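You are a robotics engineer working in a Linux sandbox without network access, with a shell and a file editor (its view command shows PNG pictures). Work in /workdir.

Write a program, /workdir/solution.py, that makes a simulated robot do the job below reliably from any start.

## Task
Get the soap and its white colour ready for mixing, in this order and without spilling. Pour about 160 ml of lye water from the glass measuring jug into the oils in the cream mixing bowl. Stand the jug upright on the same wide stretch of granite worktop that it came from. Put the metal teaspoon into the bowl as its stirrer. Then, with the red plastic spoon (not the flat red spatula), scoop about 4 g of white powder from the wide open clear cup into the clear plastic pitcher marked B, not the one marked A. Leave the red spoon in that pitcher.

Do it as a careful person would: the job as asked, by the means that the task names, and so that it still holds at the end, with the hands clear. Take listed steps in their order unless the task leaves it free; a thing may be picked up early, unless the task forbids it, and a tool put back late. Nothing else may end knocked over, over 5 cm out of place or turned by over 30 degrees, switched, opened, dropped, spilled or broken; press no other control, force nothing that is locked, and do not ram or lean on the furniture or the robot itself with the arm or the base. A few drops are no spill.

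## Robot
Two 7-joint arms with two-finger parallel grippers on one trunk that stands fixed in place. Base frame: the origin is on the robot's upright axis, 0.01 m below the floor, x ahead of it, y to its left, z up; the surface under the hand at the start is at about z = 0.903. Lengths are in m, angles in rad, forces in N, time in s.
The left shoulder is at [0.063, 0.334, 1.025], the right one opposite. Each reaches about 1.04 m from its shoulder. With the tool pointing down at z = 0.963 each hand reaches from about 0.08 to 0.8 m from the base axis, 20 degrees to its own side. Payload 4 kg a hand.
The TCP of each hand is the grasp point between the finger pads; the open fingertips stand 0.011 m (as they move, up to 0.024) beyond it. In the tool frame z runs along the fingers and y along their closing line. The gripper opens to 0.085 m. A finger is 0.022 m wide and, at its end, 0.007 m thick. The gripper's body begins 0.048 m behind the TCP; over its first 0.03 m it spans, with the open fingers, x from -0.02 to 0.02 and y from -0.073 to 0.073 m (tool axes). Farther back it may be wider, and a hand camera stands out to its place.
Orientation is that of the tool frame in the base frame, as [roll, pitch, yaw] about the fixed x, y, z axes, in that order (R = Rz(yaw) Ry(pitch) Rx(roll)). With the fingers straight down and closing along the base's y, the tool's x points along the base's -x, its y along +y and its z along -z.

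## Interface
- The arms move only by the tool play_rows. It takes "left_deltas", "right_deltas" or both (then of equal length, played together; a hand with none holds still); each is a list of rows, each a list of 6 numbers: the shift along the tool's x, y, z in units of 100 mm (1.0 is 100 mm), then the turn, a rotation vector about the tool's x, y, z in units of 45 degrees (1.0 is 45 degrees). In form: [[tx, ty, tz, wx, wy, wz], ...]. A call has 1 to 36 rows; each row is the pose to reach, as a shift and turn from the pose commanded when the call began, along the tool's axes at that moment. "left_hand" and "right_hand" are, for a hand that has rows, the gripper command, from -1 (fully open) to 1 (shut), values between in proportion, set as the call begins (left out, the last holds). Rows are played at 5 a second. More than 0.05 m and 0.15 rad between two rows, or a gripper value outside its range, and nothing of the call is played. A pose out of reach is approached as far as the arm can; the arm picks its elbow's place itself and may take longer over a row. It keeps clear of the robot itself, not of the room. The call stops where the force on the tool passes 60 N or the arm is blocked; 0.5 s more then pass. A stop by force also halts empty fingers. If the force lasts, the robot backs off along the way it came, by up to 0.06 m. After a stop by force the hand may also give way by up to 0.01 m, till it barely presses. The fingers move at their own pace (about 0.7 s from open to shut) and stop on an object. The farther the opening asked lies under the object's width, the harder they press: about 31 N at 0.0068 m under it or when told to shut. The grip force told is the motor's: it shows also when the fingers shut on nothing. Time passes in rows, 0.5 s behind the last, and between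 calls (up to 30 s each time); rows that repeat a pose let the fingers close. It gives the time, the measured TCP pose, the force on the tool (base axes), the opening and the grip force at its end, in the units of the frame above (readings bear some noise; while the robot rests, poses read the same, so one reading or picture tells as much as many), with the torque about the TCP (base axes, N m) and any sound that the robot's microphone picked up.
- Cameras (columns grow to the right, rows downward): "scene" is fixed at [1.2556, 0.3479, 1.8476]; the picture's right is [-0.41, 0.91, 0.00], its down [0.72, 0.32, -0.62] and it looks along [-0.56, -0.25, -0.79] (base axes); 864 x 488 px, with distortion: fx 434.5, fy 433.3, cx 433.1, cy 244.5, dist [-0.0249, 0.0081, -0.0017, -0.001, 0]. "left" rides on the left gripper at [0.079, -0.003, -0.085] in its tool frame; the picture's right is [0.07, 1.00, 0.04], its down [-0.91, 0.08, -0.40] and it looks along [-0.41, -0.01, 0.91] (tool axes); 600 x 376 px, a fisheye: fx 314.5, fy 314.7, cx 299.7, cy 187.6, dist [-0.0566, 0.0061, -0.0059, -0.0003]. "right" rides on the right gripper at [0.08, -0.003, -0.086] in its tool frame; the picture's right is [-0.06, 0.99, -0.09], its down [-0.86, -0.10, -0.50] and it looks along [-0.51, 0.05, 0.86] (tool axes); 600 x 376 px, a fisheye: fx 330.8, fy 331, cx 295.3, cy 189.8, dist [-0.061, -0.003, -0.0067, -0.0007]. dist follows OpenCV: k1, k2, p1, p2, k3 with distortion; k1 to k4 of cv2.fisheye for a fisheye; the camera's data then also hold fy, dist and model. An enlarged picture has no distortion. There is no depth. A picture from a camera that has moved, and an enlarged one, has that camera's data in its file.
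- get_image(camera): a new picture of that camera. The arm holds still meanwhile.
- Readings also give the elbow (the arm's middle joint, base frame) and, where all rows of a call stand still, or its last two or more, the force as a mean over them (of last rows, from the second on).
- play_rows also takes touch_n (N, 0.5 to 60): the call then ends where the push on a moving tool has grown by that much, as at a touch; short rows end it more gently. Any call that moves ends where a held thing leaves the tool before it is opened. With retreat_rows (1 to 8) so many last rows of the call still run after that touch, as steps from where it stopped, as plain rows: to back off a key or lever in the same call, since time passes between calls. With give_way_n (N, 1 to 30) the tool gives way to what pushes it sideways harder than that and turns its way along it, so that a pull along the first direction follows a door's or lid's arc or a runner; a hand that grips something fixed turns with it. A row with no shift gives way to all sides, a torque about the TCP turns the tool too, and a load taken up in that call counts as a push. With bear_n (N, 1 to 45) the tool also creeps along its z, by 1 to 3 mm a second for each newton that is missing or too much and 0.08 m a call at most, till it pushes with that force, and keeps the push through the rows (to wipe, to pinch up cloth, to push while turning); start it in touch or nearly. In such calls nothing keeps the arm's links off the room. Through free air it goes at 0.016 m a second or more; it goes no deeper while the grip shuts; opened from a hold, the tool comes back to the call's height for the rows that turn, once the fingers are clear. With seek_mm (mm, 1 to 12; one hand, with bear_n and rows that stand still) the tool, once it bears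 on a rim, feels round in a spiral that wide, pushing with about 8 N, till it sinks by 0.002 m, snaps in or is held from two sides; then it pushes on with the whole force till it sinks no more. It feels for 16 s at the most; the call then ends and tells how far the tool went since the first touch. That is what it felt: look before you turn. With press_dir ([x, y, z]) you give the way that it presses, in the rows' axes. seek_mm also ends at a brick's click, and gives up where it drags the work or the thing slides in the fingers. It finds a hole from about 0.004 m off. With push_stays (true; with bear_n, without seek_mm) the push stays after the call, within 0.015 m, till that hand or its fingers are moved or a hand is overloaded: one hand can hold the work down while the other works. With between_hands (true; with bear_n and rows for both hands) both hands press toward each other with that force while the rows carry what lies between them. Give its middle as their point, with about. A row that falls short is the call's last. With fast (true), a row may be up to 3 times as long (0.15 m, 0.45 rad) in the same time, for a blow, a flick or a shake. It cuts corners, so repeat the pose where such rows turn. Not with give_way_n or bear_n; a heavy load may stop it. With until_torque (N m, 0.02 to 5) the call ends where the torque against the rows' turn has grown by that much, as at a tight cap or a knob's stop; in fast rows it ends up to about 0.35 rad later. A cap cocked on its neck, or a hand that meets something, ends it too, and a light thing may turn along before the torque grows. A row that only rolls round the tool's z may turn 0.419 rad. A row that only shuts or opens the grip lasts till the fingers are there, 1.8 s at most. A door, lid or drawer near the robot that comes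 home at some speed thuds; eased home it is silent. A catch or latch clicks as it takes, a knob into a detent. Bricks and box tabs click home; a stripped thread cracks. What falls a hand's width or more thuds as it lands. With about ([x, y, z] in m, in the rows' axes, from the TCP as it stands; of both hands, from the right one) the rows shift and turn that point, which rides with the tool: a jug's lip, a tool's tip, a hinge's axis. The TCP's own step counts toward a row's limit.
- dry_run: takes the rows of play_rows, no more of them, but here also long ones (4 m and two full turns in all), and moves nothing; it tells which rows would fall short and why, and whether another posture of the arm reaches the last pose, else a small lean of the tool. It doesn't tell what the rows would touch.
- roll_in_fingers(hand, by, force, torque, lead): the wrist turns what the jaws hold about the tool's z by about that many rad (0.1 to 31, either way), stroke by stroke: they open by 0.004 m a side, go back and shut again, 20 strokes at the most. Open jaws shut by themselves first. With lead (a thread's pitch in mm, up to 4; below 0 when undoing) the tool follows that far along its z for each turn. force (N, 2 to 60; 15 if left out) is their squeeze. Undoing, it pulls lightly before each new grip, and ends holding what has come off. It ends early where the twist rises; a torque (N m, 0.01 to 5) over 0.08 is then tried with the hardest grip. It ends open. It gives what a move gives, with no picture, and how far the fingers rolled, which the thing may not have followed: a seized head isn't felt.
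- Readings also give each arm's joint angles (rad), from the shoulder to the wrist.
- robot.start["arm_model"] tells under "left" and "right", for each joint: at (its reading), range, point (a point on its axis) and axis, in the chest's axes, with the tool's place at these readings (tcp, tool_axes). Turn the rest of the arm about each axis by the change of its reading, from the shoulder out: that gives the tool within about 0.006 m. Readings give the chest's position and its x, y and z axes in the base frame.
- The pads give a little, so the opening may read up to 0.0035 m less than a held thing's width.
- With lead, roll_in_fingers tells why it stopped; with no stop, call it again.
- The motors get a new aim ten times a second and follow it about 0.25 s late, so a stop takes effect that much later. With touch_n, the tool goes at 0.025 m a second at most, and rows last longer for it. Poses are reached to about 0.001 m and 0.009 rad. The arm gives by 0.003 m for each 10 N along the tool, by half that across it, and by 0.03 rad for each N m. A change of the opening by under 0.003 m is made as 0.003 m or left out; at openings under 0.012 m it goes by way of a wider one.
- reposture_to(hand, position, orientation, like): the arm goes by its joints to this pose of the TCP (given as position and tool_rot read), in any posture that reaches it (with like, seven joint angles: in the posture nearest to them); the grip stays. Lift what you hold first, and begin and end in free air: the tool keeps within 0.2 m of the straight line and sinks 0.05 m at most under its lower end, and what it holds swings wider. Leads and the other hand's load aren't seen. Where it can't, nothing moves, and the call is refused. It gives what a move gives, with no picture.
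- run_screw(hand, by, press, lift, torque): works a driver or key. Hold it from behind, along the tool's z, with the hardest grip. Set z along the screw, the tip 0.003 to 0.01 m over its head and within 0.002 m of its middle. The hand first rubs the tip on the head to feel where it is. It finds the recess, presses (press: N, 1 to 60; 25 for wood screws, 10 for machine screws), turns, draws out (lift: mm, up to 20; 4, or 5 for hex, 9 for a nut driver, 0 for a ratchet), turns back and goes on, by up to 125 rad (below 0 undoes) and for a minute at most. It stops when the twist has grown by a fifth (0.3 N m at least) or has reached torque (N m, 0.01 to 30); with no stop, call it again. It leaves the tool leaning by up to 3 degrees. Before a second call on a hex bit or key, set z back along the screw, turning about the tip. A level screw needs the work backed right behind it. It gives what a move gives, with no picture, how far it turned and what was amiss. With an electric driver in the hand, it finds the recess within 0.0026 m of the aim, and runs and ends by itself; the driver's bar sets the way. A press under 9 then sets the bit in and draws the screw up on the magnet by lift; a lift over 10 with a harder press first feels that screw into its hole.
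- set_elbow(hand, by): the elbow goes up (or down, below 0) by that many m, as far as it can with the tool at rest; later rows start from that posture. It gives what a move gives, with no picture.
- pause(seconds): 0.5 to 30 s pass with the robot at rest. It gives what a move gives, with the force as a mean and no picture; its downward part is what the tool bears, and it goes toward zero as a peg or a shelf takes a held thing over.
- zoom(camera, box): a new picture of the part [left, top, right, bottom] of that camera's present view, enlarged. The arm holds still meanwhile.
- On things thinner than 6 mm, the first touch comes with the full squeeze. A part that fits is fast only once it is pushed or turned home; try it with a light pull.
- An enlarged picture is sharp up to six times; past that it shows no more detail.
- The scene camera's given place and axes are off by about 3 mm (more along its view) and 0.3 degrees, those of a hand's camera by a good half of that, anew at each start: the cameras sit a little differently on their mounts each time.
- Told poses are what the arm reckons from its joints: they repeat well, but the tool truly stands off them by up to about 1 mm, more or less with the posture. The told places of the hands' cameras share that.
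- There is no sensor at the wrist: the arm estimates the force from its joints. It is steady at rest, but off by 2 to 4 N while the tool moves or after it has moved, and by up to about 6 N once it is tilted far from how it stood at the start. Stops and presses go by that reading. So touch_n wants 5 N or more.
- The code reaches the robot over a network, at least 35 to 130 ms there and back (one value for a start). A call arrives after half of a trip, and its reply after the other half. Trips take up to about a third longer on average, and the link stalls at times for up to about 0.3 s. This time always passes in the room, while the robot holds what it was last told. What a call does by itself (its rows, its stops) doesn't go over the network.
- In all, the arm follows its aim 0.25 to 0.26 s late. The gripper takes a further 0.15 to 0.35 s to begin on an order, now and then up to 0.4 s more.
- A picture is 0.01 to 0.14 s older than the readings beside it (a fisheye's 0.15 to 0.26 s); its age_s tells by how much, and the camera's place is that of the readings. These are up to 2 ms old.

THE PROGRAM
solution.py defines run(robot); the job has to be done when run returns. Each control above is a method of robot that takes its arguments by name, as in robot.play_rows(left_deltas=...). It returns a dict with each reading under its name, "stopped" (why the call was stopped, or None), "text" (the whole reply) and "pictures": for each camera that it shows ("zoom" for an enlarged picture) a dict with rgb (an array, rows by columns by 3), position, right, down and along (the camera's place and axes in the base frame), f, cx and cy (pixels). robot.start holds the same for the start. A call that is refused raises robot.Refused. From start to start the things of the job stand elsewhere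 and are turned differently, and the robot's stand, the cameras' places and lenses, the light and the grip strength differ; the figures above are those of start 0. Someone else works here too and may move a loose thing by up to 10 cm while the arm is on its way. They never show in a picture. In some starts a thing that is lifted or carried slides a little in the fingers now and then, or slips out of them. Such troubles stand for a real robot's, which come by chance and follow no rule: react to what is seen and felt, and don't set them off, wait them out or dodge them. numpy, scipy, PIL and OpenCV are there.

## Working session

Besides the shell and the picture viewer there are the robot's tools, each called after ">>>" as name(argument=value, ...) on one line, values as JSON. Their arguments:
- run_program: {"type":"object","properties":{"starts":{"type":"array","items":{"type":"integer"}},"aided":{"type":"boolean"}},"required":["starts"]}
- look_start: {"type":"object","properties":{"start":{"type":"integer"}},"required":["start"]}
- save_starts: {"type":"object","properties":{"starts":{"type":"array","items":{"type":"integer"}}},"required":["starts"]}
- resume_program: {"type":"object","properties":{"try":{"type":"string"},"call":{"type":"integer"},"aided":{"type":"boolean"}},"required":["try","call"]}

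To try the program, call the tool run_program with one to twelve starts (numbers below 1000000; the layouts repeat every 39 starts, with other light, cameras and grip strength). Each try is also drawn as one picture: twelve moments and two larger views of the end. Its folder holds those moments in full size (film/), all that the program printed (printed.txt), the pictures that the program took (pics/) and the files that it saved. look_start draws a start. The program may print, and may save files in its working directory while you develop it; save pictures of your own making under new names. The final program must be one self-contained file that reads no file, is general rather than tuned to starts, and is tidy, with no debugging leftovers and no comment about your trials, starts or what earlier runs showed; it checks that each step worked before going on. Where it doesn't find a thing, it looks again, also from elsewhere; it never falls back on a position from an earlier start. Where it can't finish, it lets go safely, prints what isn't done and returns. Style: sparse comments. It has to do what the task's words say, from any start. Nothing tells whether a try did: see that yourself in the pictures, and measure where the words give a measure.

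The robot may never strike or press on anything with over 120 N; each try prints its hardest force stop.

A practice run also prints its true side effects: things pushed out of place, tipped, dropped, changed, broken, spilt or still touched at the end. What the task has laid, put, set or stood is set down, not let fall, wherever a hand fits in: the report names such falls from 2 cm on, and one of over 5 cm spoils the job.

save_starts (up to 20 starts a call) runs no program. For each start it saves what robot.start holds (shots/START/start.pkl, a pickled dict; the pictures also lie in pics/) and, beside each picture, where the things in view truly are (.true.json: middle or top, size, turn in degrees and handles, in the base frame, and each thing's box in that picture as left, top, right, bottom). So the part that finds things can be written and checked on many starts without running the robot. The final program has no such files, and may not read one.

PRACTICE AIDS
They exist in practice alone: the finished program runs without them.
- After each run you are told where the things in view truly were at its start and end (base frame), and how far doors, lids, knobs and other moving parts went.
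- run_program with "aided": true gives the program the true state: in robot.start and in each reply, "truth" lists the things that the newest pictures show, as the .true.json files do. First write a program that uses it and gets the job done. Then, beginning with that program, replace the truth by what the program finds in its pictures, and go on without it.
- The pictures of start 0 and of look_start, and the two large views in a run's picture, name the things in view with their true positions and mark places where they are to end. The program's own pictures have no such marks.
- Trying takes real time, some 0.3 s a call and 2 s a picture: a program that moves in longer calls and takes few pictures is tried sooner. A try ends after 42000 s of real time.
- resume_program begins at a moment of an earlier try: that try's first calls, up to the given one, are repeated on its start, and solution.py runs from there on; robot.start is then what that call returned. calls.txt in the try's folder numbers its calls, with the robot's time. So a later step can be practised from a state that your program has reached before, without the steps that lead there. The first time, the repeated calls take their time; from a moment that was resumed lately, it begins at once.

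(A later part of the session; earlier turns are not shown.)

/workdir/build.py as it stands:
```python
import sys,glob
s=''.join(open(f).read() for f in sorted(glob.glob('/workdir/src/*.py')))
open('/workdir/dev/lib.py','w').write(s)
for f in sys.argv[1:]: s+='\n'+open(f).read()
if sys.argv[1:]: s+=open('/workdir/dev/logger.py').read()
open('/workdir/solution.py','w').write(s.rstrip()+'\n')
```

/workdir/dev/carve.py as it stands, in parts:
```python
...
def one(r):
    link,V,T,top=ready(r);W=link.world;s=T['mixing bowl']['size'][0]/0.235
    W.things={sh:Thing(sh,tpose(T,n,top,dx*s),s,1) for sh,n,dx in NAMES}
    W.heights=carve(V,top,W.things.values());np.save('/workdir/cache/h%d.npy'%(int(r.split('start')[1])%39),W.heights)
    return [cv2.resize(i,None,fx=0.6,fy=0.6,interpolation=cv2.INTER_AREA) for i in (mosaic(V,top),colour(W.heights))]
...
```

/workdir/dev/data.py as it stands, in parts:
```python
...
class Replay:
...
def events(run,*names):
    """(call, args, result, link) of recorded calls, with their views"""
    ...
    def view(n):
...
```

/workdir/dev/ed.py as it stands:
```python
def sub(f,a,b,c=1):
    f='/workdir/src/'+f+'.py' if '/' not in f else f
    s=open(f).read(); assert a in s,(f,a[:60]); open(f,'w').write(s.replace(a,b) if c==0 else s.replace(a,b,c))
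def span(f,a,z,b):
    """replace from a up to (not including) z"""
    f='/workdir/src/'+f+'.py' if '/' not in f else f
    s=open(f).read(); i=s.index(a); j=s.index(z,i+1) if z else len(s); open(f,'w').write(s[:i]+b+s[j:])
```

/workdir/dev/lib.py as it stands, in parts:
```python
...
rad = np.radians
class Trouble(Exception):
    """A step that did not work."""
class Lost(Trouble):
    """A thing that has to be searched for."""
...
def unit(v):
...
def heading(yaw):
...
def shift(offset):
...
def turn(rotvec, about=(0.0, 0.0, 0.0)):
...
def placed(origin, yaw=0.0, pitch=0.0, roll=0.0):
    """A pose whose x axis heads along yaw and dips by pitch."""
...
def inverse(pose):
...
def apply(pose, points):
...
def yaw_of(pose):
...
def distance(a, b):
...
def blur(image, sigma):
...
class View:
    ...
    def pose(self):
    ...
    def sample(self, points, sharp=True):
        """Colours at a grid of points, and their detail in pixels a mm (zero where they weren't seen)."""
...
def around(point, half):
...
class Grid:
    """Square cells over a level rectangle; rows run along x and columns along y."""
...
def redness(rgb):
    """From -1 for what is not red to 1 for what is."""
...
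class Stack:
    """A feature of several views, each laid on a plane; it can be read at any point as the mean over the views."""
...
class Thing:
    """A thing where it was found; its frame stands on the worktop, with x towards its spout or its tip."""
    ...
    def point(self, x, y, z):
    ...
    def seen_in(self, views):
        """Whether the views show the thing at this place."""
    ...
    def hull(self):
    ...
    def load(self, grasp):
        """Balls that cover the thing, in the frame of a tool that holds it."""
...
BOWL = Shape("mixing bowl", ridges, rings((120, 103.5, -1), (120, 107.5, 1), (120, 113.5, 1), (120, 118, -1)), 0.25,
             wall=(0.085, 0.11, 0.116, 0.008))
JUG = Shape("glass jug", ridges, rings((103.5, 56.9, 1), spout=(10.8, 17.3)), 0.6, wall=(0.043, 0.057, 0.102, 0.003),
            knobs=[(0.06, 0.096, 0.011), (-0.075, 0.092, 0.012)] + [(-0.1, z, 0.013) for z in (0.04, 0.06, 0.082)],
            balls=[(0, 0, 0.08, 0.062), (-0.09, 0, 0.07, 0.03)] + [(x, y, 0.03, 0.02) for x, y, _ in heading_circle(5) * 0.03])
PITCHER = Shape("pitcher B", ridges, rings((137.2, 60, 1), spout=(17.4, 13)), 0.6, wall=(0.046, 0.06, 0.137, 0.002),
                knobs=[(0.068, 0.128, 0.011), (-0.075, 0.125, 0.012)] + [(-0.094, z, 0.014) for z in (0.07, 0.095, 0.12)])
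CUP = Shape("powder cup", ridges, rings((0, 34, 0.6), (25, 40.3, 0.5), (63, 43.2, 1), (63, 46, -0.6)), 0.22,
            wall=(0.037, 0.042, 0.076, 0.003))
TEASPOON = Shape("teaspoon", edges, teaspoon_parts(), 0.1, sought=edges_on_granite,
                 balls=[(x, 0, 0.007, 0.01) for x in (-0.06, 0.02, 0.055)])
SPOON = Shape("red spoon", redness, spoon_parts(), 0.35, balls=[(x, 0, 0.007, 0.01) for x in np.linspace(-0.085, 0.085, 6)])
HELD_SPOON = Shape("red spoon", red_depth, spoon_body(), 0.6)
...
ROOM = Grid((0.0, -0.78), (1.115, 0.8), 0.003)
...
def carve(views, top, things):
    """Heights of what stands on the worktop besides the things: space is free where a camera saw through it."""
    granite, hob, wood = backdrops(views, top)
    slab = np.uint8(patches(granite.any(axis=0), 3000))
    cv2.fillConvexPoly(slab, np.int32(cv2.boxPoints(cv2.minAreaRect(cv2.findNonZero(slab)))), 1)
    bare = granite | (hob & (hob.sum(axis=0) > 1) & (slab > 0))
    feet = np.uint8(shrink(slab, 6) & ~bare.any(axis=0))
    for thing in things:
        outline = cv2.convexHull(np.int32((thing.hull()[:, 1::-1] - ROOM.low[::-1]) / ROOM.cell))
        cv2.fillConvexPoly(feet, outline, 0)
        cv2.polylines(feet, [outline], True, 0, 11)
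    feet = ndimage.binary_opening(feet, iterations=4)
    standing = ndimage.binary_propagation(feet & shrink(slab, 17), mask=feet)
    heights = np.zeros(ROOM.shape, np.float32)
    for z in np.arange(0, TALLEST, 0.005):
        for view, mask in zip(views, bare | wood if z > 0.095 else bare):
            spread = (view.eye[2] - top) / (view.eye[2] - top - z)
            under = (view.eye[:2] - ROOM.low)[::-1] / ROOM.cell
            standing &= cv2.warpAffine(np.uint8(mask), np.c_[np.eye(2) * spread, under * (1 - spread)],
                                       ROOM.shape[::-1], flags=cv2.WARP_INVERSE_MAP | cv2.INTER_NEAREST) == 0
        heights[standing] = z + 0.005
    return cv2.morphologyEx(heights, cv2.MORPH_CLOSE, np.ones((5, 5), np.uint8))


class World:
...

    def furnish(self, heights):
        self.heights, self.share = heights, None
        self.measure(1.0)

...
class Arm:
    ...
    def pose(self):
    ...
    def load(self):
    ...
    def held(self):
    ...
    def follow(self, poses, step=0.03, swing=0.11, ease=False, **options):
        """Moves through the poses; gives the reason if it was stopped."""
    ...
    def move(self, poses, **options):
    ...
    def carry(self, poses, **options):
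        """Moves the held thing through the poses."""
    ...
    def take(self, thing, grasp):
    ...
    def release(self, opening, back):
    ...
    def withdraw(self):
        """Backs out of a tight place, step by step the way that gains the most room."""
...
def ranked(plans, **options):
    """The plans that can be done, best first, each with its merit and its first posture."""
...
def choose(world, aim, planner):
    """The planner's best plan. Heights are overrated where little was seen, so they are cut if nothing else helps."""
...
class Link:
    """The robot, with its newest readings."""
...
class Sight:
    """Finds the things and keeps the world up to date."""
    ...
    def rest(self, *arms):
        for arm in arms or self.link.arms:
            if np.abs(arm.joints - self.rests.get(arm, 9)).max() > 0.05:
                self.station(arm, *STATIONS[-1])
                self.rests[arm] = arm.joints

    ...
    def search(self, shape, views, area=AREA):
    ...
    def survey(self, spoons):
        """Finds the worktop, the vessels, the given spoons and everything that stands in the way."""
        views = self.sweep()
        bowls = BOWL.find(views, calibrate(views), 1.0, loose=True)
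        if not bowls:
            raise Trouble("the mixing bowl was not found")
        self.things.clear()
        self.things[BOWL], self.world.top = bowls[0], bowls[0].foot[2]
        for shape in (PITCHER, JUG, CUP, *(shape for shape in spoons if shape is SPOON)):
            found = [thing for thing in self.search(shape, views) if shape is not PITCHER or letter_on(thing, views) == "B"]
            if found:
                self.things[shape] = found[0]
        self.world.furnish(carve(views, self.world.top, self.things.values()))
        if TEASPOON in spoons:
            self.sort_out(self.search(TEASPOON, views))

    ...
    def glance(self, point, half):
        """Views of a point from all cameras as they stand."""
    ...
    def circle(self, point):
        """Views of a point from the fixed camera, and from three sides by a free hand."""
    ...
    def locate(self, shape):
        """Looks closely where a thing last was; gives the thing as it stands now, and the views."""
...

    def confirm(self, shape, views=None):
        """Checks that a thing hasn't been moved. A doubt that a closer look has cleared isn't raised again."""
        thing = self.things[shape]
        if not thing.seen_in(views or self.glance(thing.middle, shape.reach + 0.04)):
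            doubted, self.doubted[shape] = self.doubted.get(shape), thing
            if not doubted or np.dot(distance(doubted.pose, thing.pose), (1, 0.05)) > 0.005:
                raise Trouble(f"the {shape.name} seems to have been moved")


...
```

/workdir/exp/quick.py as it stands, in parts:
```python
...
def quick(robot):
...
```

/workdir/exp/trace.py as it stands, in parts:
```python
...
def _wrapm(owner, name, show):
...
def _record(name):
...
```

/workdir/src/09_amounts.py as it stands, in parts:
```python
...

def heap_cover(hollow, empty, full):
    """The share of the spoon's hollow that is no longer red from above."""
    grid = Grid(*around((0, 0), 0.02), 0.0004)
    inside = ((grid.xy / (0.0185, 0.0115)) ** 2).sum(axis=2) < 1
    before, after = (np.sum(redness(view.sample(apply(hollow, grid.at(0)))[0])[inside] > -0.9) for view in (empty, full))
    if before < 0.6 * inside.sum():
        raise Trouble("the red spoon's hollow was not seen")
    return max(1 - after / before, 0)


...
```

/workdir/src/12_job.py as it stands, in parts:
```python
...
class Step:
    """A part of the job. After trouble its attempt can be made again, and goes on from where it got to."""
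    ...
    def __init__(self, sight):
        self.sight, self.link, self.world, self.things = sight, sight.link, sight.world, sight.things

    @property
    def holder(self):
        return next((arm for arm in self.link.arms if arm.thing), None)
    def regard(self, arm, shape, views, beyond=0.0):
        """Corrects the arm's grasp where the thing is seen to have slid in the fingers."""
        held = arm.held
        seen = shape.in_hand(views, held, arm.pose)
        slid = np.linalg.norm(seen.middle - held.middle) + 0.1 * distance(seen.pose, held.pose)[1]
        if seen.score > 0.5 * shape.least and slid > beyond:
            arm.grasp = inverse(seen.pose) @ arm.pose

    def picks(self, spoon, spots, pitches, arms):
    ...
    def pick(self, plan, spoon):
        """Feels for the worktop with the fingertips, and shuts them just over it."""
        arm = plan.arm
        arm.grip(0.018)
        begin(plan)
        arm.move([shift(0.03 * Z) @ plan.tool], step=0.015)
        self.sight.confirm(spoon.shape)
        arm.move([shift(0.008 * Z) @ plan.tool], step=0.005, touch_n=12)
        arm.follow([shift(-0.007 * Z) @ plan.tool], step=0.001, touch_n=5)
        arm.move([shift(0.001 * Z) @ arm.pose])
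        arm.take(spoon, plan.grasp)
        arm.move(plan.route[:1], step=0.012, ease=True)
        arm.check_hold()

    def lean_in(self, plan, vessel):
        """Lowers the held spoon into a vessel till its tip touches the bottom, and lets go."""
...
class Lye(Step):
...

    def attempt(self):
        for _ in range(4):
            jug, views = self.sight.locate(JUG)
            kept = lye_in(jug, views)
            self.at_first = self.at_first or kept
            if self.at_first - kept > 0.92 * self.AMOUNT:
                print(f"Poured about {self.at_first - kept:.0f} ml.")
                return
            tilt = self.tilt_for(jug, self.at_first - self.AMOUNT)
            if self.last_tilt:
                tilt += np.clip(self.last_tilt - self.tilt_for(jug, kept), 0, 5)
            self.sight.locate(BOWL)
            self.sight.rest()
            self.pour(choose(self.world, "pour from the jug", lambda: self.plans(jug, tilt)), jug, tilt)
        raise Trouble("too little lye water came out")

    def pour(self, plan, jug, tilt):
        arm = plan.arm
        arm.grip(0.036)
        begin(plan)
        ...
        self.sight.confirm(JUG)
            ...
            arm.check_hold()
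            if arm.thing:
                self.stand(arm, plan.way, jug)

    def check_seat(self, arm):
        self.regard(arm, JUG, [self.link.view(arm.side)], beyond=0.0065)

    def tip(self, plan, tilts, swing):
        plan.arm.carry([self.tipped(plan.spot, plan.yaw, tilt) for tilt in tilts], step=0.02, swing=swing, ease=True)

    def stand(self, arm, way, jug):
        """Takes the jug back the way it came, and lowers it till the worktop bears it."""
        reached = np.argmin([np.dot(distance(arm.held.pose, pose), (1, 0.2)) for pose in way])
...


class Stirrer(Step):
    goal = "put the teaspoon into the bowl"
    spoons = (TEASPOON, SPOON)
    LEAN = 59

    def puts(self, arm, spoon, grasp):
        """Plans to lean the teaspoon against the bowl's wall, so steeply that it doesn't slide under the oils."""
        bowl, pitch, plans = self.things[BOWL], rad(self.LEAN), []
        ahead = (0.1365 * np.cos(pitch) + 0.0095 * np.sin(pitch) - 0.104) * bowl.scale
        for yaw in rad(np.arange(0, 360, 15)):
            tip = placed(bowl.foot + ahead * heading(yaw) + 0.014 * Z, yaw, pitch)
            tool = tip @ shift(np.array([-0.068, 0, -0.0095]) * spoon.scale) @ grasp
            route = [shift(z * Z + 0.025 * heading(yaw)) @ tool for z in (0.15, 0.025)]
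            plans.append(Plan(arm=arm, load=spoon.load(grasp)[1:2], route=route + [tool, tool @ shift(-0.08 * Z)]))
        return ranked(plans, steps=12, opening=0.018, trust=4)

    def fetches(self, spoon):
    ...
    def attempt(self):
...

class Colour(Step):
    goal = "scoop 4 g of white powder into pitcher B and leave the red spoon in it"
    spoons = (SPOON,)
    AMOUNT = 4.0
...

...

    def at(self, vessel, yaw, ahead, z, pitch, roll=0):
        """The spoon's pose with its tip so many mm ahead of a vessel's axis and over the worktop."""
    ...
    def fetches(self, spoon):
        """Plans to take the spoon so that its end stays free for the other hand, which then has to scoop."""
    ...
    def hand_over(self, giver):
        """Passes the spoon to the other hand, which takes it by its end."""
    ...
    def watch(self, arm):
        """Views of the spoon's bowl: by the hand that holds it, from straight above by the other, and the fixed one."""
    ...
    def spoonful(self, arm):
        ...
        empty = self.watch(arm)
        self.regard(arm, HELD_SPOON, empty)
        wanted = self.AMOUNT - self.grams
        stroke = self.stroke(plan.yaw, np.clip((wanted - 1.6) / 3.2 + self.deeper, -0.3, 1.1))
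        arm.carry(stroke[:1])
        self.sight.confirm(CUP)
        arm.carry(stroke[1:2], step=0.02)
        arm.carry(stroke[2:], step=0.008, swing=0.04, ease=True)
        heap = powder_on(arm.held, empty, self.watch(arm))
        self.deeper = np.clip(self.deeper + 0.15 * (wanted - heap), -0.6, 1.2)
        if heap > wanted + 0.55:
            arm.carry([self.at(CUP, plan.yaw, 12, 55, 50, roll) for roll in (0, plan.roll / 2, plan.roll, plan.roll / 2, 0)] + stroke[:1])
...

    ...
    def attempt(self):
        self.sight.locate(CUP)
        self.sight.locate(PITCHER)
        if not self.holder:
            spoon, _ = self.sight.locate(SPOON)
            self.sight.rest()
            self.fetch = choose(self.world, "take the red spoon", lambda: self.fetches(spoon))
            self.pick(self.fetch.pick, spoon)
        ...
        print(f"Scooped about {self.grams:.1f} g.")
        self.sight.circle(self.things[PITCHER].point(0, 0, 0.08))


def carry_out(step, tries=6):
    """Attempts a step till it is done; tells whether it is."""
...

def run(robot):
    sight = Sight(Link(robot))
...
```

```bash
cd /workdir && export OPENBLAS_NUM_THREADS=1 && PYTHONPATH=dev:$PYTHONPATH python3 - <<'E'
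from ed import *
# amounts
span('09_amounts','def heap_cover','', '''def hollow_of(spoon):
    return spoon.pose @ shift(np.array([0.076, 0, 0.009]) * spoon.scale)


def side_on(hollow, view):
    """Points 0.4 mm apart on an upright plane through the spoon's hollow, from 10 mm under its rim on."""
    up, across = np.mgrid[-0.01:0.04:0.0004, -0.038:0.038:0.0004][..., None]
    return apply(hollow, up * Z + across * unit(np.cross(Z, apply(inverse(hollow), view.eye))))


def face_up(hollow, view):
    """Whether the spoon's hollow, seen from the side, is wider at its top than at its bottom."""
    widths = np.sum(redness(view.sample(side_on(hollow, view)[:32, 55:135])[0]) > 0, axis=1)
    lower, upper = np.array_split(widths[widths > 5], 2)
    return upper.sum() >= 0.9 * lower.sum()


def heap_cover(hollow, empty, full):
    """The share of the spoon's hollow that is no longer red from above."""
    grid = Grid(*around((0, 0), 0.02), 0.0004)
    points, inside = apply(hollow, grid.at(0)), ((grid.xy / (0.0185, 0.0115)) ** 2).sum(axis=2) < 1
    before, after = (np.sum(redness(view.sample(points)[0])[inside] > -0.9) for view in (empty, full))
    if before < 0.6 * inside.sum():
        raise Trouble("the red spoon's hollow was not seen")
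    return max(1 - after / before, 0)


def heap_profile(hollow, empty, full):
    """Heights in mm over the spoon's rim, up to which the heap hides what was behind the empty spoon."""
    red = redness(full.sample(side_on(hollow, full)[:38, 70:120])[0]).mean(axis=1) > 0
    points = side_on(hollow @ shift((0.0004 * np.flatnonzero(red).max(initial=15) - 0.01) * Z), full)
    before, after = (np.log(blur(view.sample(points)[0], 1.0) + 20) for view in (empty, full))
    after = after[25:-25, 25:-25]

    def unlike(part):
        return np.minimum(np.abs(after - part - np.median((after - part)[::5, ::5], axis=(0, 1))), 0.08).sum()

    behind = min((before[i:i + after.shape[0], j:j + after.shape[1]] for i, j in np.ndindex(51, 51)), key=unlike)
    after = after - np.median(after - behind, axis=(0, 1))
    change = np.maximum(after - cv2.dilate(behind, None), cv2.erode(behind, None) - after).max(axis=2)
    change *= after.min(axis=2) > np.log(90)
    heights = 0.4 * np.argmax(np.cumsum(np.clip(change / 0.03 - 1, -0.7, 1), axis=0), axis=0)
    return ndimage.median_filter(heights * (heights < 27), 19)


def powder_on(spoon, empty, full):
    """Grams on the spoon, from views of it from the side and from above."""
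    cover = heap_cover(hollow_of(spoon), empty[1], full[1])
    outline = heap_profile(hollow_of(spoon), empty[0], full[0]).sum() * 0.004
    by_cover = 5.3 * cover ** 1.75
    return np.clip(1.95 * cover * outline ** 0.75, 0.72 * by_cover, 1.35 * by_cover)


def dark_streaks(rgb):
    """From 0 to 1 for what is narrow and darker than its surroundings."""
    light = np.log(blur(rgb[..., 0], 1.0) + 20)
    return np.clip(cv2.morphologyEx(light, cv2.MORPH_BLACKHAT, np.ones((21, 21), np.uint8)) * 8 - 0.6, 0, 1)


def reddish(rgb):
    """From 0 to 1 for what is red, also behind clouded plastic."""
    return np.clip((rgb[..., 0] - rgb[..., 1:].max(axis=2)) / (rgb[..., 0] + 20) * 10 - 1.3, 0, 1)


def holds(vessel, views, feature):
    """Whether the views agree that something long with that feature is inside the vessel."""
    foot, rim, height, skin = np.array(vessel.shape.wall) * vessel.scale
    stack = Stack(views, feature, Grid(*around((0, 0), 0.17), 0.001), [shift(vessel.foot + height / 2 * Z)] * len(views))
    grid = Grid(*around((0, 0), rim), 0.001)
    seen = np.zeros(grid.shape, bool)
    for share in np.linspace(0.03, 0.95, 50):
        inside = np.linalg.norm(grid.xy, axis=2) < foot + share * (rim - foot) - 2 * skin
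        seen |= inside & (stack.at(vessel.foot + grid.at(share * height))[..., 0] > 0.7)
    return seen.sum()
''')
# world
sub('08_world','''    """Heights of what stands on the worktop besides the things: space is free where a camera saw through it."""''',
'''    """Heights of what stands besides the things (space is free where a camera saw through it), and bare spots."""''')
sub('08_world','''    return cv2.morphologyEx(heights, cv2.MORPH_CLOSE, np.ones((5, 5), np.uint8))
''','''    roomy = ndimage.distance_transform_edt(ndimage.binary_closing(granite.any(axis=0))) * ROOM.cell > 0.055
    return ndimage.grey_closing(heights, 5), ROOM.at(top)[::8, ::8][roomy[::8, ::8]]
''')
sub('08_world','''    def furnish(self, heights):
        self.heights, self.share = heights, None''','''    def furnish(self, heights, spots=()):
        self.heights, self.spots, self.share = heights, spots, None''')
sub('11_sight','self.world.furnish(carve(','self.world.furnish(*carve(')
sub('11_sight','''            if np.abs(arm.joints - self.rests.get(arm, 9)).max() > 0.05:''','''            if np.abs(arm.joints - self.rests.get(arm, 9)).max() > 0.05 and not (arm.thing and arm.thing.shape is JUG):''')
span('11_sight','    def confirm','','''    def confirm(self, shape):
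        """Checks that a thing hasn't been moved. A doubt that a closer look has cleared isn't raised again."""
        thing = self.things[shape]
        views = self.glance(thing.middle, shape.reach + 0.04)
        if not thing.seen_in(views):
            doubted, self.doubted[shape] = self.doubted.get(shape), thing
            if not doubted or np.dot(distance(doubted.pose, thing.pose), (1, 0.05)) > 0.005:
                if shape.wall:
                    self.things[shape] = [*self.search(shape, views, around(thing.foot, shape.reach + 0.15)), thing][0]
                raise Trouble(f"the {shape.name} seems to have been moved")
''')
sub('12_job','''        """Corrects the arm's grasp where the thing is seen to have slid in the fingers."""''','''        """Corrects the arm's grasp where the thing is seen to have slid in the fingers; tells whether it has."""''')
sub('12_job','''        slid = np.linalg.norm(seen.middle - held.middle) + 0.1 * distance(seen.pose, held.pose)[1]
        if seen.score > 0.5 * shape.least and slid > beyond:
            arm.grasp = inverse(seen.pose) @ arm.pose
''','''        slid = seen.score > 0.5 * shape.least and np.linalg.norm(seen.hull() - held.hull(), axis=1).max() > beyond
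        if slid:
            arm.grasp = inverse(seen.pose) @ arm.pose
        return slid

    def put_back(self):
        """Lowers the held thing onto its old place, or else onto bare granite, till the worktop bears it."""
        arm, thing, plans = self.holder, self.holder.thing, []
        spots = sorted([thing.foot, *self.world.spots], key=lambda spot: np.linalg.norm(spot - thing.foot))[:50]
        for spot, swing, pitch in itertools.product(spots, (0, -50, 50), (0,) if thing.shape.wall else (0, 22)):
            if np.linalg.norm(spot - self.things[BOWL].foot) > 0.12:
                place = placed(spot, yaw_of(thing.pose) + rad(swing)) @ turn(rad(pitch) * Y, thing.shape.reach * X)
                route = [shift(z * Z) @ place @ arm.grasp for z in (arm.held.foot[2] - spot[2], 0.025)]
                weight = np.exp(-np.dot(distance(thing.pose, place), (100, 5)))
                plans.append(Plan(arm=arm, place=place, route=[arm.pose, *route], weight=weight))
        plan = choose(self.world, f"put the {thing.shape.name} down",
                      lambda: ranked(plans, steps=12, here=True, skip=(thing.shape,), trust=4))
        arm.move(plan.route[1:2], step=0.02, ease=True)
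        arm.carry([shift(0.03 * Z) @ plan.place], step=0.005, touch_n=12)
        if thing.shape is JUG:
            self.check_seat(arm)
            arm.carry([shift(0.025 * Z) @ plan.place], step=0.01, swing=0.05)
        arm.follow([shift(-0.012 * Z) @ plan.place @ arm.grasp], step=0.0015, touch_n=7)
        thing.pose = placed(plan.spot, yaw_of(plan.place))
        arm.release(0.036 if thing.shape.wall else 0.018, 0.07)

    def check_seat(self, arm):
        self.regard(arm, JUG, [self.link.view(arm.side)], beyond=0.0065)
''')
sub('12_job','plans.append(Plan(arm=arm, place=place, route=[arm.pose','plans.append(Plan(arm=arm, spot=spot, place=place, route=[arm.pose')
sub('12_job','''    def attempt(self):
        for _ in range(4):''','''    def attempt(self):
        if self.holder:
            self.put_back()
        for _ in range(4):''')
span('12_job','''            if arm.thing:
                self.stand(''','    def tip(','''            if arm.thing:
                reached = np.argmin([np.dot(distance(arm.held.pose, pose), (1, 0.2)) for pose in plan.way])
                arm.carry(plan.way[reached::-1], step=0.025, swing=0.12, ease=True)
        self.put_back()

''')
span('12_job','''
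    def stand(self''','''

class Stirrer''','')
span('12_job','''    LEAN = 59''','''        return ranked(plans, steps=12''','''
    def puts(self, arm, spoon, grasp):
        """Plans to lean the teaspoon against the bowl's wall, so steeply that it doesn't slide under the oils."""
        bowl, plans = self.things[BOWL], []
        for yaw, (pitch, weight) in itertools.product(rad(np.arange(0, 360, 20)), [(rad(63), 1), (rad(57), 0.4)]):
            ahead = (0.1365 * np.cos(pitch) + 0.0095 * np.sin(pitch) - 0.104) * bowl.scale
            tip = placed(bowl.foot + ahead * heading(yaw) + 0.014 * Z, yaw, pitch)
            tool = tip @ shift(np.array([-0.068, 0, -0.0095]) * spoon.scale) @ grasp
            route = [shift(z * Z + 0.025 * heading(yaw)) @ tool for z in (0.15, 0.025)] + [tool, tool @ shift(-0.08 * Z)]
            plans.append(Plan(arm=arm, load=spoon.load(grasp)[1:2], route=route, weight=weight))
''')
span('12_job','''        self.sight.locate(BOWL)
        if not self.holder:''','''

class Colour''','''        bowl, views = self.sight.locate(BOWL)
        if not self.holder:
            if self.taken and holds(bowl, views, dark_streaks):
                return
            spoon, _ = self.sight.locate(TEASPOON)
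            self.sight.rest()
            self.pick(choose(self.world, "take the teaspoon", lambda: self.fetches(spoon)), spoon)
        arm = self.holder
        self.sight.rest(arm.other)
        plan = choose(self.world, "put the teaspoon into the bowl", lambda: self.puts(arm, arm.thing, arm.grasp))
        self.lean_in(plan, BOWL)
        if not holds(*self.sight.locate(BOWL), dark_streaks):
            raise Lost("the teaspoon is not in the bowl")
''')
sub('12_job','''sight.world, sight.things

    @property''','''sight.world, sight.things
        self.taken = False

    @property''')
sub('12_job','''        arm.take(spoon, plan.grasp)
''','''        arm.take(spoon, plan.grasp)
        self.taken = True
''')
sub('12_job','''        self.regard(arm, HELD_SPOON, empty)
        wanted''','''        self.regard(arm, HELD_SPOON, empty)
        if not face_up(hollow_of(arm.held), empty[0]):
            arm.grasp = turn(np.pi * X, 0.0045 * Z) @ arm.grasp
            return
        wanted''')
sub('12_job','''        heap = powder_on(arm.held, empty, self.watch(arm))
        self.deeper = np.clip(self.deeper + 0.15 * (wanted - heap), -0.6, 1.2)
        if heap > wanted + 0.55:''','''        full = self.watch(arm)
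        slid = self.regard(arm, HELD_SPOON, full, beyond=0.004)
        heap = wanted if slid else powder_on(arm.held, empty, full)
        self.deeper = np.clip(self.deeper + 0.15 * (wanted - heap), -0.6, 1.2)
        if slid or heap > wanted + 0.55:''')
sub('12_job','''        self.sight.locate(CUP)
        self.sight.locate(PITCHER)
        if not self.holder:
''','''        self.sight.locate(CUP)
        pitcher, views = self.sight.locate(PITCHER)
        if not self.holder:
            if self.grams > self.AMOUNT - 1 and holds(pitcher, views, reddish):
                return
''')
sub('12_job','''        self.sight.circle(self.things[PITCHER].point(0, 0, 0.08))
''','''        if not holds(*self.sight.locate(PITCHER), reddish):
            raise Lost("the red spoon is not in the pitcher")
''')
span('12_job','def run(robot)','','''def finish(step):
    """Puts down what is still held, and takes the hands away."""
    for _ in range(3):
        try:
            for arm in step.link.arms:
                arm.withdraw()
            if step.holder:
                step.put_back()
            step.sight.rest()
            return
        except Trouble as trouble:
            print(f"Trouble: {trouble}.")


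def run(robot):
    sight = Sight(Link(robot))
    steps = [Lye(sight), Stirrer(sight), Colour(sight)]
    while steps and carry_out(steps[0]):
        steps.pop(0)
    finish(Step(sight))
    for step in steps:
        print(f"Not done: {step.goal}.")
''')
sub('/workdir/dev/carve.py','W.heights=carve(V,top,W.things.values());','W.heights,sp=carve(V,top,W.things.values());print(r[-8:],len(sp));')
E
cat >> exp/trace.py <<'E'
_wrapm(globals(), 'holds', _record('holds')); _wrapm(globals(), 'holds', lambda r, *a: '%s' % r); _wrapm(globals(), 'face_up', lambda r, *a: None if r else 'FLIPPED')
E
python3 build.py exp/trace.py && cat > /tmp/h.py <<'E'
import sys;sys.path.insert(0,'/workdir/dev')
from data import *
for r in ('028_start1001','028_start3926'):
  for k,(n,(spoon,empty,full),_,link) in enumerate(events(r,'powder_on')):
    h=hollow_of(spoon);f=Thing(SPOON,spoon.pose@turn(np.pi*X,0.0045*Z),spoon.scale,1)
    print(face_up(h,empty[0]),face_up(hollow_of(f),empty[0]),'%.1f'%powder_on(spoon,empty,full),end='; ')
print()
for r,ns in (('022_start39',(227,232,235,239)),('022_start41',(375,379,382,385))):
  for n,a,res,link in events(r,'search'):
    if a[1] is BOWL and res: print(n,holds(res[0],a[2],dark_streaks));b=res[0]
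    if a[1] is PITCHER and res and len(a[2])<6: print(n,'P',holds(res[0],a[2],reddish))
  print('with',holds(b,[link.at(n) for n in ns],dark_streaks))
E
python3 /tmp/h.py; python3 dev/carve.py runs/014_start1 runs/014_start2 2>&1 | tail -3; ls runs | grep -c 014; cat dev/fake.py | head -80
```

```text
True False 3.2; True False 0.8; True False 4.3; True False 0.7; True False 0.6; True False 1.3; True False 1.8; True False 0.7; True False 1.6; True False 2.7; True False 0.6; True False 3.6; True False 1.0; True False 0.5; True False 0.8; True False 1.3; True False 0.9; True False 1.9; 
    raise self._value
IndexError: list index out of range
12
# kinematic stand-in for the robot: catches crashes and unreachable rows offline
import sys;sys.path.insert(0,'/workdir/dev')
from common import *
import lib
from lib import *
class Fake:
    class Refused(Exception): pass
    def __init__(s,n):
        s.start,s.T=load_start(n%39);s.start['truth']=list(s.T.values())
        for d in glob.glob('/workdir/runs/*_start%d'%n)[:n>38]: s.start.update({k:v for k,v in load_log(d)[1][0][3].items() if k not in('pictures','truth')})
        s.st=dict(s.start);s.n=0
        chest=frame(np.array(s.start["chest axes"]).T,s.start["chest position"])
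        s.ch={h:Chain(s.start['arm_model'][h],chest) for h in ('left','right')};s.q={h:np.array(s.start[h+'_joint angles']) for h in s.ch}
    def put(s,h,q):
        s.q[h]=q;P=s.ch[h].forward(q[None])[0][0]
        s.st.update({h+'_position':P[:3,3],h+'_tool_rot':Rotation.from_matrix(P[:3,:3]).as_euler('xyz'),h+'_joint angles':q,'stopped':None});s.n+=1
    def play_rows(s,**k):
        for h in s.ch:
            if h+'_deltas' in k:
                P=s.ch[h].forward(s.q[h][None])[0][0];q=s.q[h][None];sl=9;er=0
                for r in k[h+'_deltas']:
                    q,e=s.ch[h].solve(q,(P@shift(np.array(r[:3])/10)@turn(np.array(r[3:])*np.pi/4))[None]);sl=min(sl,s.ch[h].slack(q)[0]);er=max(er,e[0])
                if sl<0.05 or er>0.002: print('  !!',s.n,h,'slack',round(sl,2),'err',round(er,3),q[0])
                s.put(h,q[0])
                if h+'_hand' in k: s.st[h+'_opening']=max(0.005,(1-k[h+'_hand'])/2*0.085)
        return dict(s.st)
    def reposture_to(s,hand,like,**k): s.put(hand,np.array(like));return dict(s.st)
    def get_image(s,camera): return dict(s.st)
    def zoom(s,camera,box): return dict(s.st,pictures={'zoom':s.start['pictures'][camera]})
    def pause(s,seconds): return dict(s.st)
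if __name__=='__main__':
    import runpy
    runpy.run_path('/workdir/solution.py')['run'](Fake(int(sys.argv[1])))Traceback (most recent call last):
  File "/tmp/h.py", line 9, in <module>
    for n,a,res,link in events(r,'search'):
                        ~~~~~~^^^^^^^^^^^^
  File "/workdir/dev/data.py", line 52, in events
    with open(d+'/events.pkl','rb') as f:
         ~~~~^^^^^^^^^^^^^^^^^^^^^^
FileNotFoundError: [Errno 2] No such file or directory: '/workdir/runs/022_start39/events.pkl'
```

```bash
cd /workdir && export OPENBLAS_NUM_THREADS=1 && cat > exp/fk.py <<'E'

def run(robot):
    sight = quick(robot); G = globals(); amounts = [290, 130]
    G['holds'] = lambda *a: True; G['lye_in'] = lambda *a: amounts.pop(0); G['powder_on'] = lambda *a: 2.0
    steps = [Lye(sight), Stirrer(sight), Colour(sight)]
    while steps and carry_out(steps[0]):
        steps.pop(0)
    st = Colour(sight); spoon = sight.things[SPOON]; sight.rest()
    st.fetch = choose(sight.world, 'take', lambda: st.fetches(spoon)); st.pick(st.fetch.pick, spoon); finish(Step(sight))
    st.pick(st.fetch.pick, spoon); st.hand_over(st.holder); sight.rest(st.holder.other)
    finish(Step(sight)); print('left', len(steps))
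E
python3 build.py exp/trace.py exp/quick.py exp/fk.py && mkdir -p /tmp/f && cd /tmp/f && time python3 /workdir/dev/fake.py 27; cat out.txt | cut -c1-150; cd /workdir; ls runs | grep 014; 
```

```text
real 17 s | left 0
  #4 t0 choose pour from the jug: merit 0.92 share 1.0 right (4.0s)
  #9 t0 take right opening 0.0050 z 0.0880 (0.0s)
  #11 t0 in_hand glass jug score 0.06 d [ 2.3  2.3 -0.5] mm w [ 1.  -1.1 -0.4] deg (0.1s)
  #13 t0 in_hand glass jug score 0.06 d [-13.    1.3 -11. ] mm w [0.7 4.5 1.1] deg (0.1s)
  #19 t0 choose put the glass jug down: merit 1.00 share 1.0 right (0.0s)
  #22 t0 in_hand glass jug score 0.59 d [ -9.6   5.8 -22.9] mm w [ 0.6  2.1 -0.7] deg (0.1s)
Poured about 160 ml.
  #27 t0 choose take the teaspoon: merit 0.71 share 1.0 left (1.4s)
  #35 t0 take left opening 0.0050 z 0.0209 (0.0s)
  #36 t0 choose put the teaspoon into the bowl: merit 0.76 share 1.0 left (0.1s)
  #46 t0 choose take the red spoon: merit 0.65 share 1.0  (3.3s)
  #54 t0 take left opening 0.0050 z 0.0190 (0.0s)
  #55 t0 choose offer the red spoon: merit 0.90 share 1.0 left (0.1s)
  #58 t0 choose take over the red spoon: merit 0.56 share 1.0 right (0.0s)
  #65 t0 in_hand red spoon score 0.04 d [0. 0. 0.] mm w [ 0. -0. -0.] deg (0.1s)
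  #67 t0 take right opening 0.0050 z 0.2521 (0.0s)
  #71 t0 choose scoop: merit 0.72 share 1.0 right (0.6s)
  #73 t0 choose look at the red spoon: merit 0.97 share 1.0 left (0.0s)
  #81 t0 in_hand red spoon score 0.04 d [0. 0. 0.] mm w [ 0.  0. -0.] deg (0.1s)
  #84 t0 choose look at the red spoon: merit 0.97 share 1.0 left (0.0s)
  #92 t0 in_hand red spoon score 0.04 d [0. 0. 0.] mm w [0. 0. 0.] deg (0.1s)
  #95 t0 choose scoop: merit 0.71 share 1.0 right (0.6s)
  #97 t0 choose look at the red spoon: merit 0.97 share 1.0 left (0.0s)
  #105 t0 in_hand red spoon score 0.04 d [0. 0. 0.] mm w [ 0.  0. -0.] deg (0.1s)
  #108 t0 choose look at the red spoon: merit 0.97 share 1.0 left (0.0s)
  #116 t0 in_hand red spoon score 0.04 d [-0.  0.  0.] mm w [0. 0. 0.] deg (0.1s)
  #119 t0 choose leave the red spoon in the pitcher: merit 0.85 share 1.0 right (0.1s)
Scooped about 4.0 g.
  #126 t0 choose take: merit 0.65 share 1.0  (3.3s)
  #134 t0 take left opening 0.0050 z 0.0190 (0.0s)
  #135 t0 choose put the red spoon down: merit 1.00 share 1.0 left (0.0s)
  #150 t0 take left opening 0.0050 z 0.0190 (0.0s)
  #151 t0 choose offer the red spoon: merit 0.90 share 1.0 left (0.1s)
  #155 t0 choose take over the red spoon: merit 0.56 share 1.0 right (0.0s)
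  #162 t0 in_hand red spoon score 0.04 d [0. 0. 0.] mm w [ 0. -0. -0.] deg (0.1s)
  #164 t0 take right opening 0.0050 z 0.2521 (0.0s)
Trouble: there is no way to put the red spoon down.
Trouble: there is no way to put the red spoon down.
Trouble: there is no way to put the red spoon down.
left 0
014_start39
014_start40
014_start41
014_start44
014_start48
014_start50
014_start52
014_start53
014_start56
014_start58
014_start59
014_start63
real	0m16.885s
user	0m16.159s
sys	0m0.805s
```

```bash
cd /workdir && export OPENBLAS_NUM_THREADS=1 && PYTHONPATH=dev:$PYTHONPATH python3 - <<'E'
from ed import *
sub('12_job','placed(spot, yaw_of(thing.pose) + rad(swing))','placed(spot, yaw_of(arm.held.pose) + rad(swing))')
E
python3 build.py exp/trace.py && python3 dev/carve.py runs/014_start39 runs/014_start44 runs/014_start53 && python3 -m py_compile solution.py
```

```text
_start44 372
_start39 371
_start53 338
```

>>> run_program(starts=[10007,20011])

```text
start 10007: the program ran to its end; ended at 652 s after 437 calls; force stops 0; side effects: none; picture: runs/029_start10007/film.png
truly, at the start (base frame, m): glass measuring jug middle [0.384, -0.311, 0.939], turned 134.0 degrees; mixing bowl middle [0.575, 0.023, 0.947], turned -174.0 degrees; teaspoon middle [0.289, 0.358, 0.894], turned 41.0 degrees; plastic spoon middle [0.321, -0.023, 0.89], turned -140.0 degrees; clear powder cup middle [0.29, 0.199, 0.925], turned 14.0 degrees; plastic pitcher middle [0.586, 0.268, 0.955], turned -143.0 degrees; kitchen roll middle [0.301, 0.551, 1.004], turned 79.0 degrees; wooden soap mould middle [0.578, 0.44, 0.931], turned -175.0 degrees
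truly, at the end (base frame, m): glass measuring jug middle [0.385, -0.311, 0.939], turned 133.0 degrees; mixing bowl middle [0.575, 0.023, 0.947], turned -174.0 degrees; granite worktop top [0.61, -0.003, 0.887], turned -174.0 degrees; teaspoon middle [0.61, 0.082, 0.95], turned -120.0 degrees; plastic spoon middle [0.572, 0.248, 0.967], turned 85.0 degrees; clear powder cup middle [0.29, 0.199, 0.925], turned 14.0 degrees; plastic pitcher middle [0.586, 0.268, 0.955], turned -143.0 degrees; kitchen roll middle [0.301, 0.551, 1.004], turned 79.0 degrees
truly, parts that move: top tool chest drawer slides from 0 (shut) to 462 (open) mm: 0 at the start, 0 to 0 on the way, 0 at the end
real 2446 s |   #435 t648 holds 572 (0.1s)

start 20011: the program ran to its end; ended at 699 s after 462 calls; force stops 0; side effects: spoon is still touched; picture: runs/029_start20011/film.png
truly, at the start (base frame, m): glass measuring jug middle [0.502, -0.294, 0.944], turned 125.0 degrees; mixing bowl middle [0.61, -0.03, 0.952], turned 180.0 degrees; teaspoon middle [0.395, 0.34, 0.899], turned -166.0 degrees; plastic spoon middle [0.32, -0.232, 0.895], turned 91.0 degrees; clear powder cup middle [0.51, 0.175, 0.93], turned 40.0 degrees; plastic pitcher middle [0.665, 0.191, 0.96], turned 16.0 degrees; tub lid middle [0.406, 0.519, 1.003], turned -16.0 degrees
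truly, at the end (base frame, m): glass measuring jug middle [0.501, -0.296, 0.944], turned 123.0 degrees; mixing bowl middle [0.61, -0.03, 0.952], turned 180.0 degrees; granite worktop top [0.641, -0.059, 0.892], turned 180.0 degrees; teaspoon middle [0.396, 0.338, 0.899], turned -165.0 degrees; plastic spoon middle [0.455, 0.143, 1.022], turned 38.0 degrees; clear powder cup middle [0.51, 0.175, 0.93], turned 40.0 degrees; plastic pitcher middle [0.665, 0.191, 0.96], turned 16.0 degrees; wooden soap mould middle [0.657, 0.378, 0.936], turned 174.0 degrees; tub lid middle [0.406, 0.519, 1.003], turned -16.0 degrees; shea butter tub middle [0.406, 0.519, 0.952], turned -16.0 degrees
real 1777 s | Not done: scoop 4 g of white powder into pitcher B and leave the red spoon in it.
```

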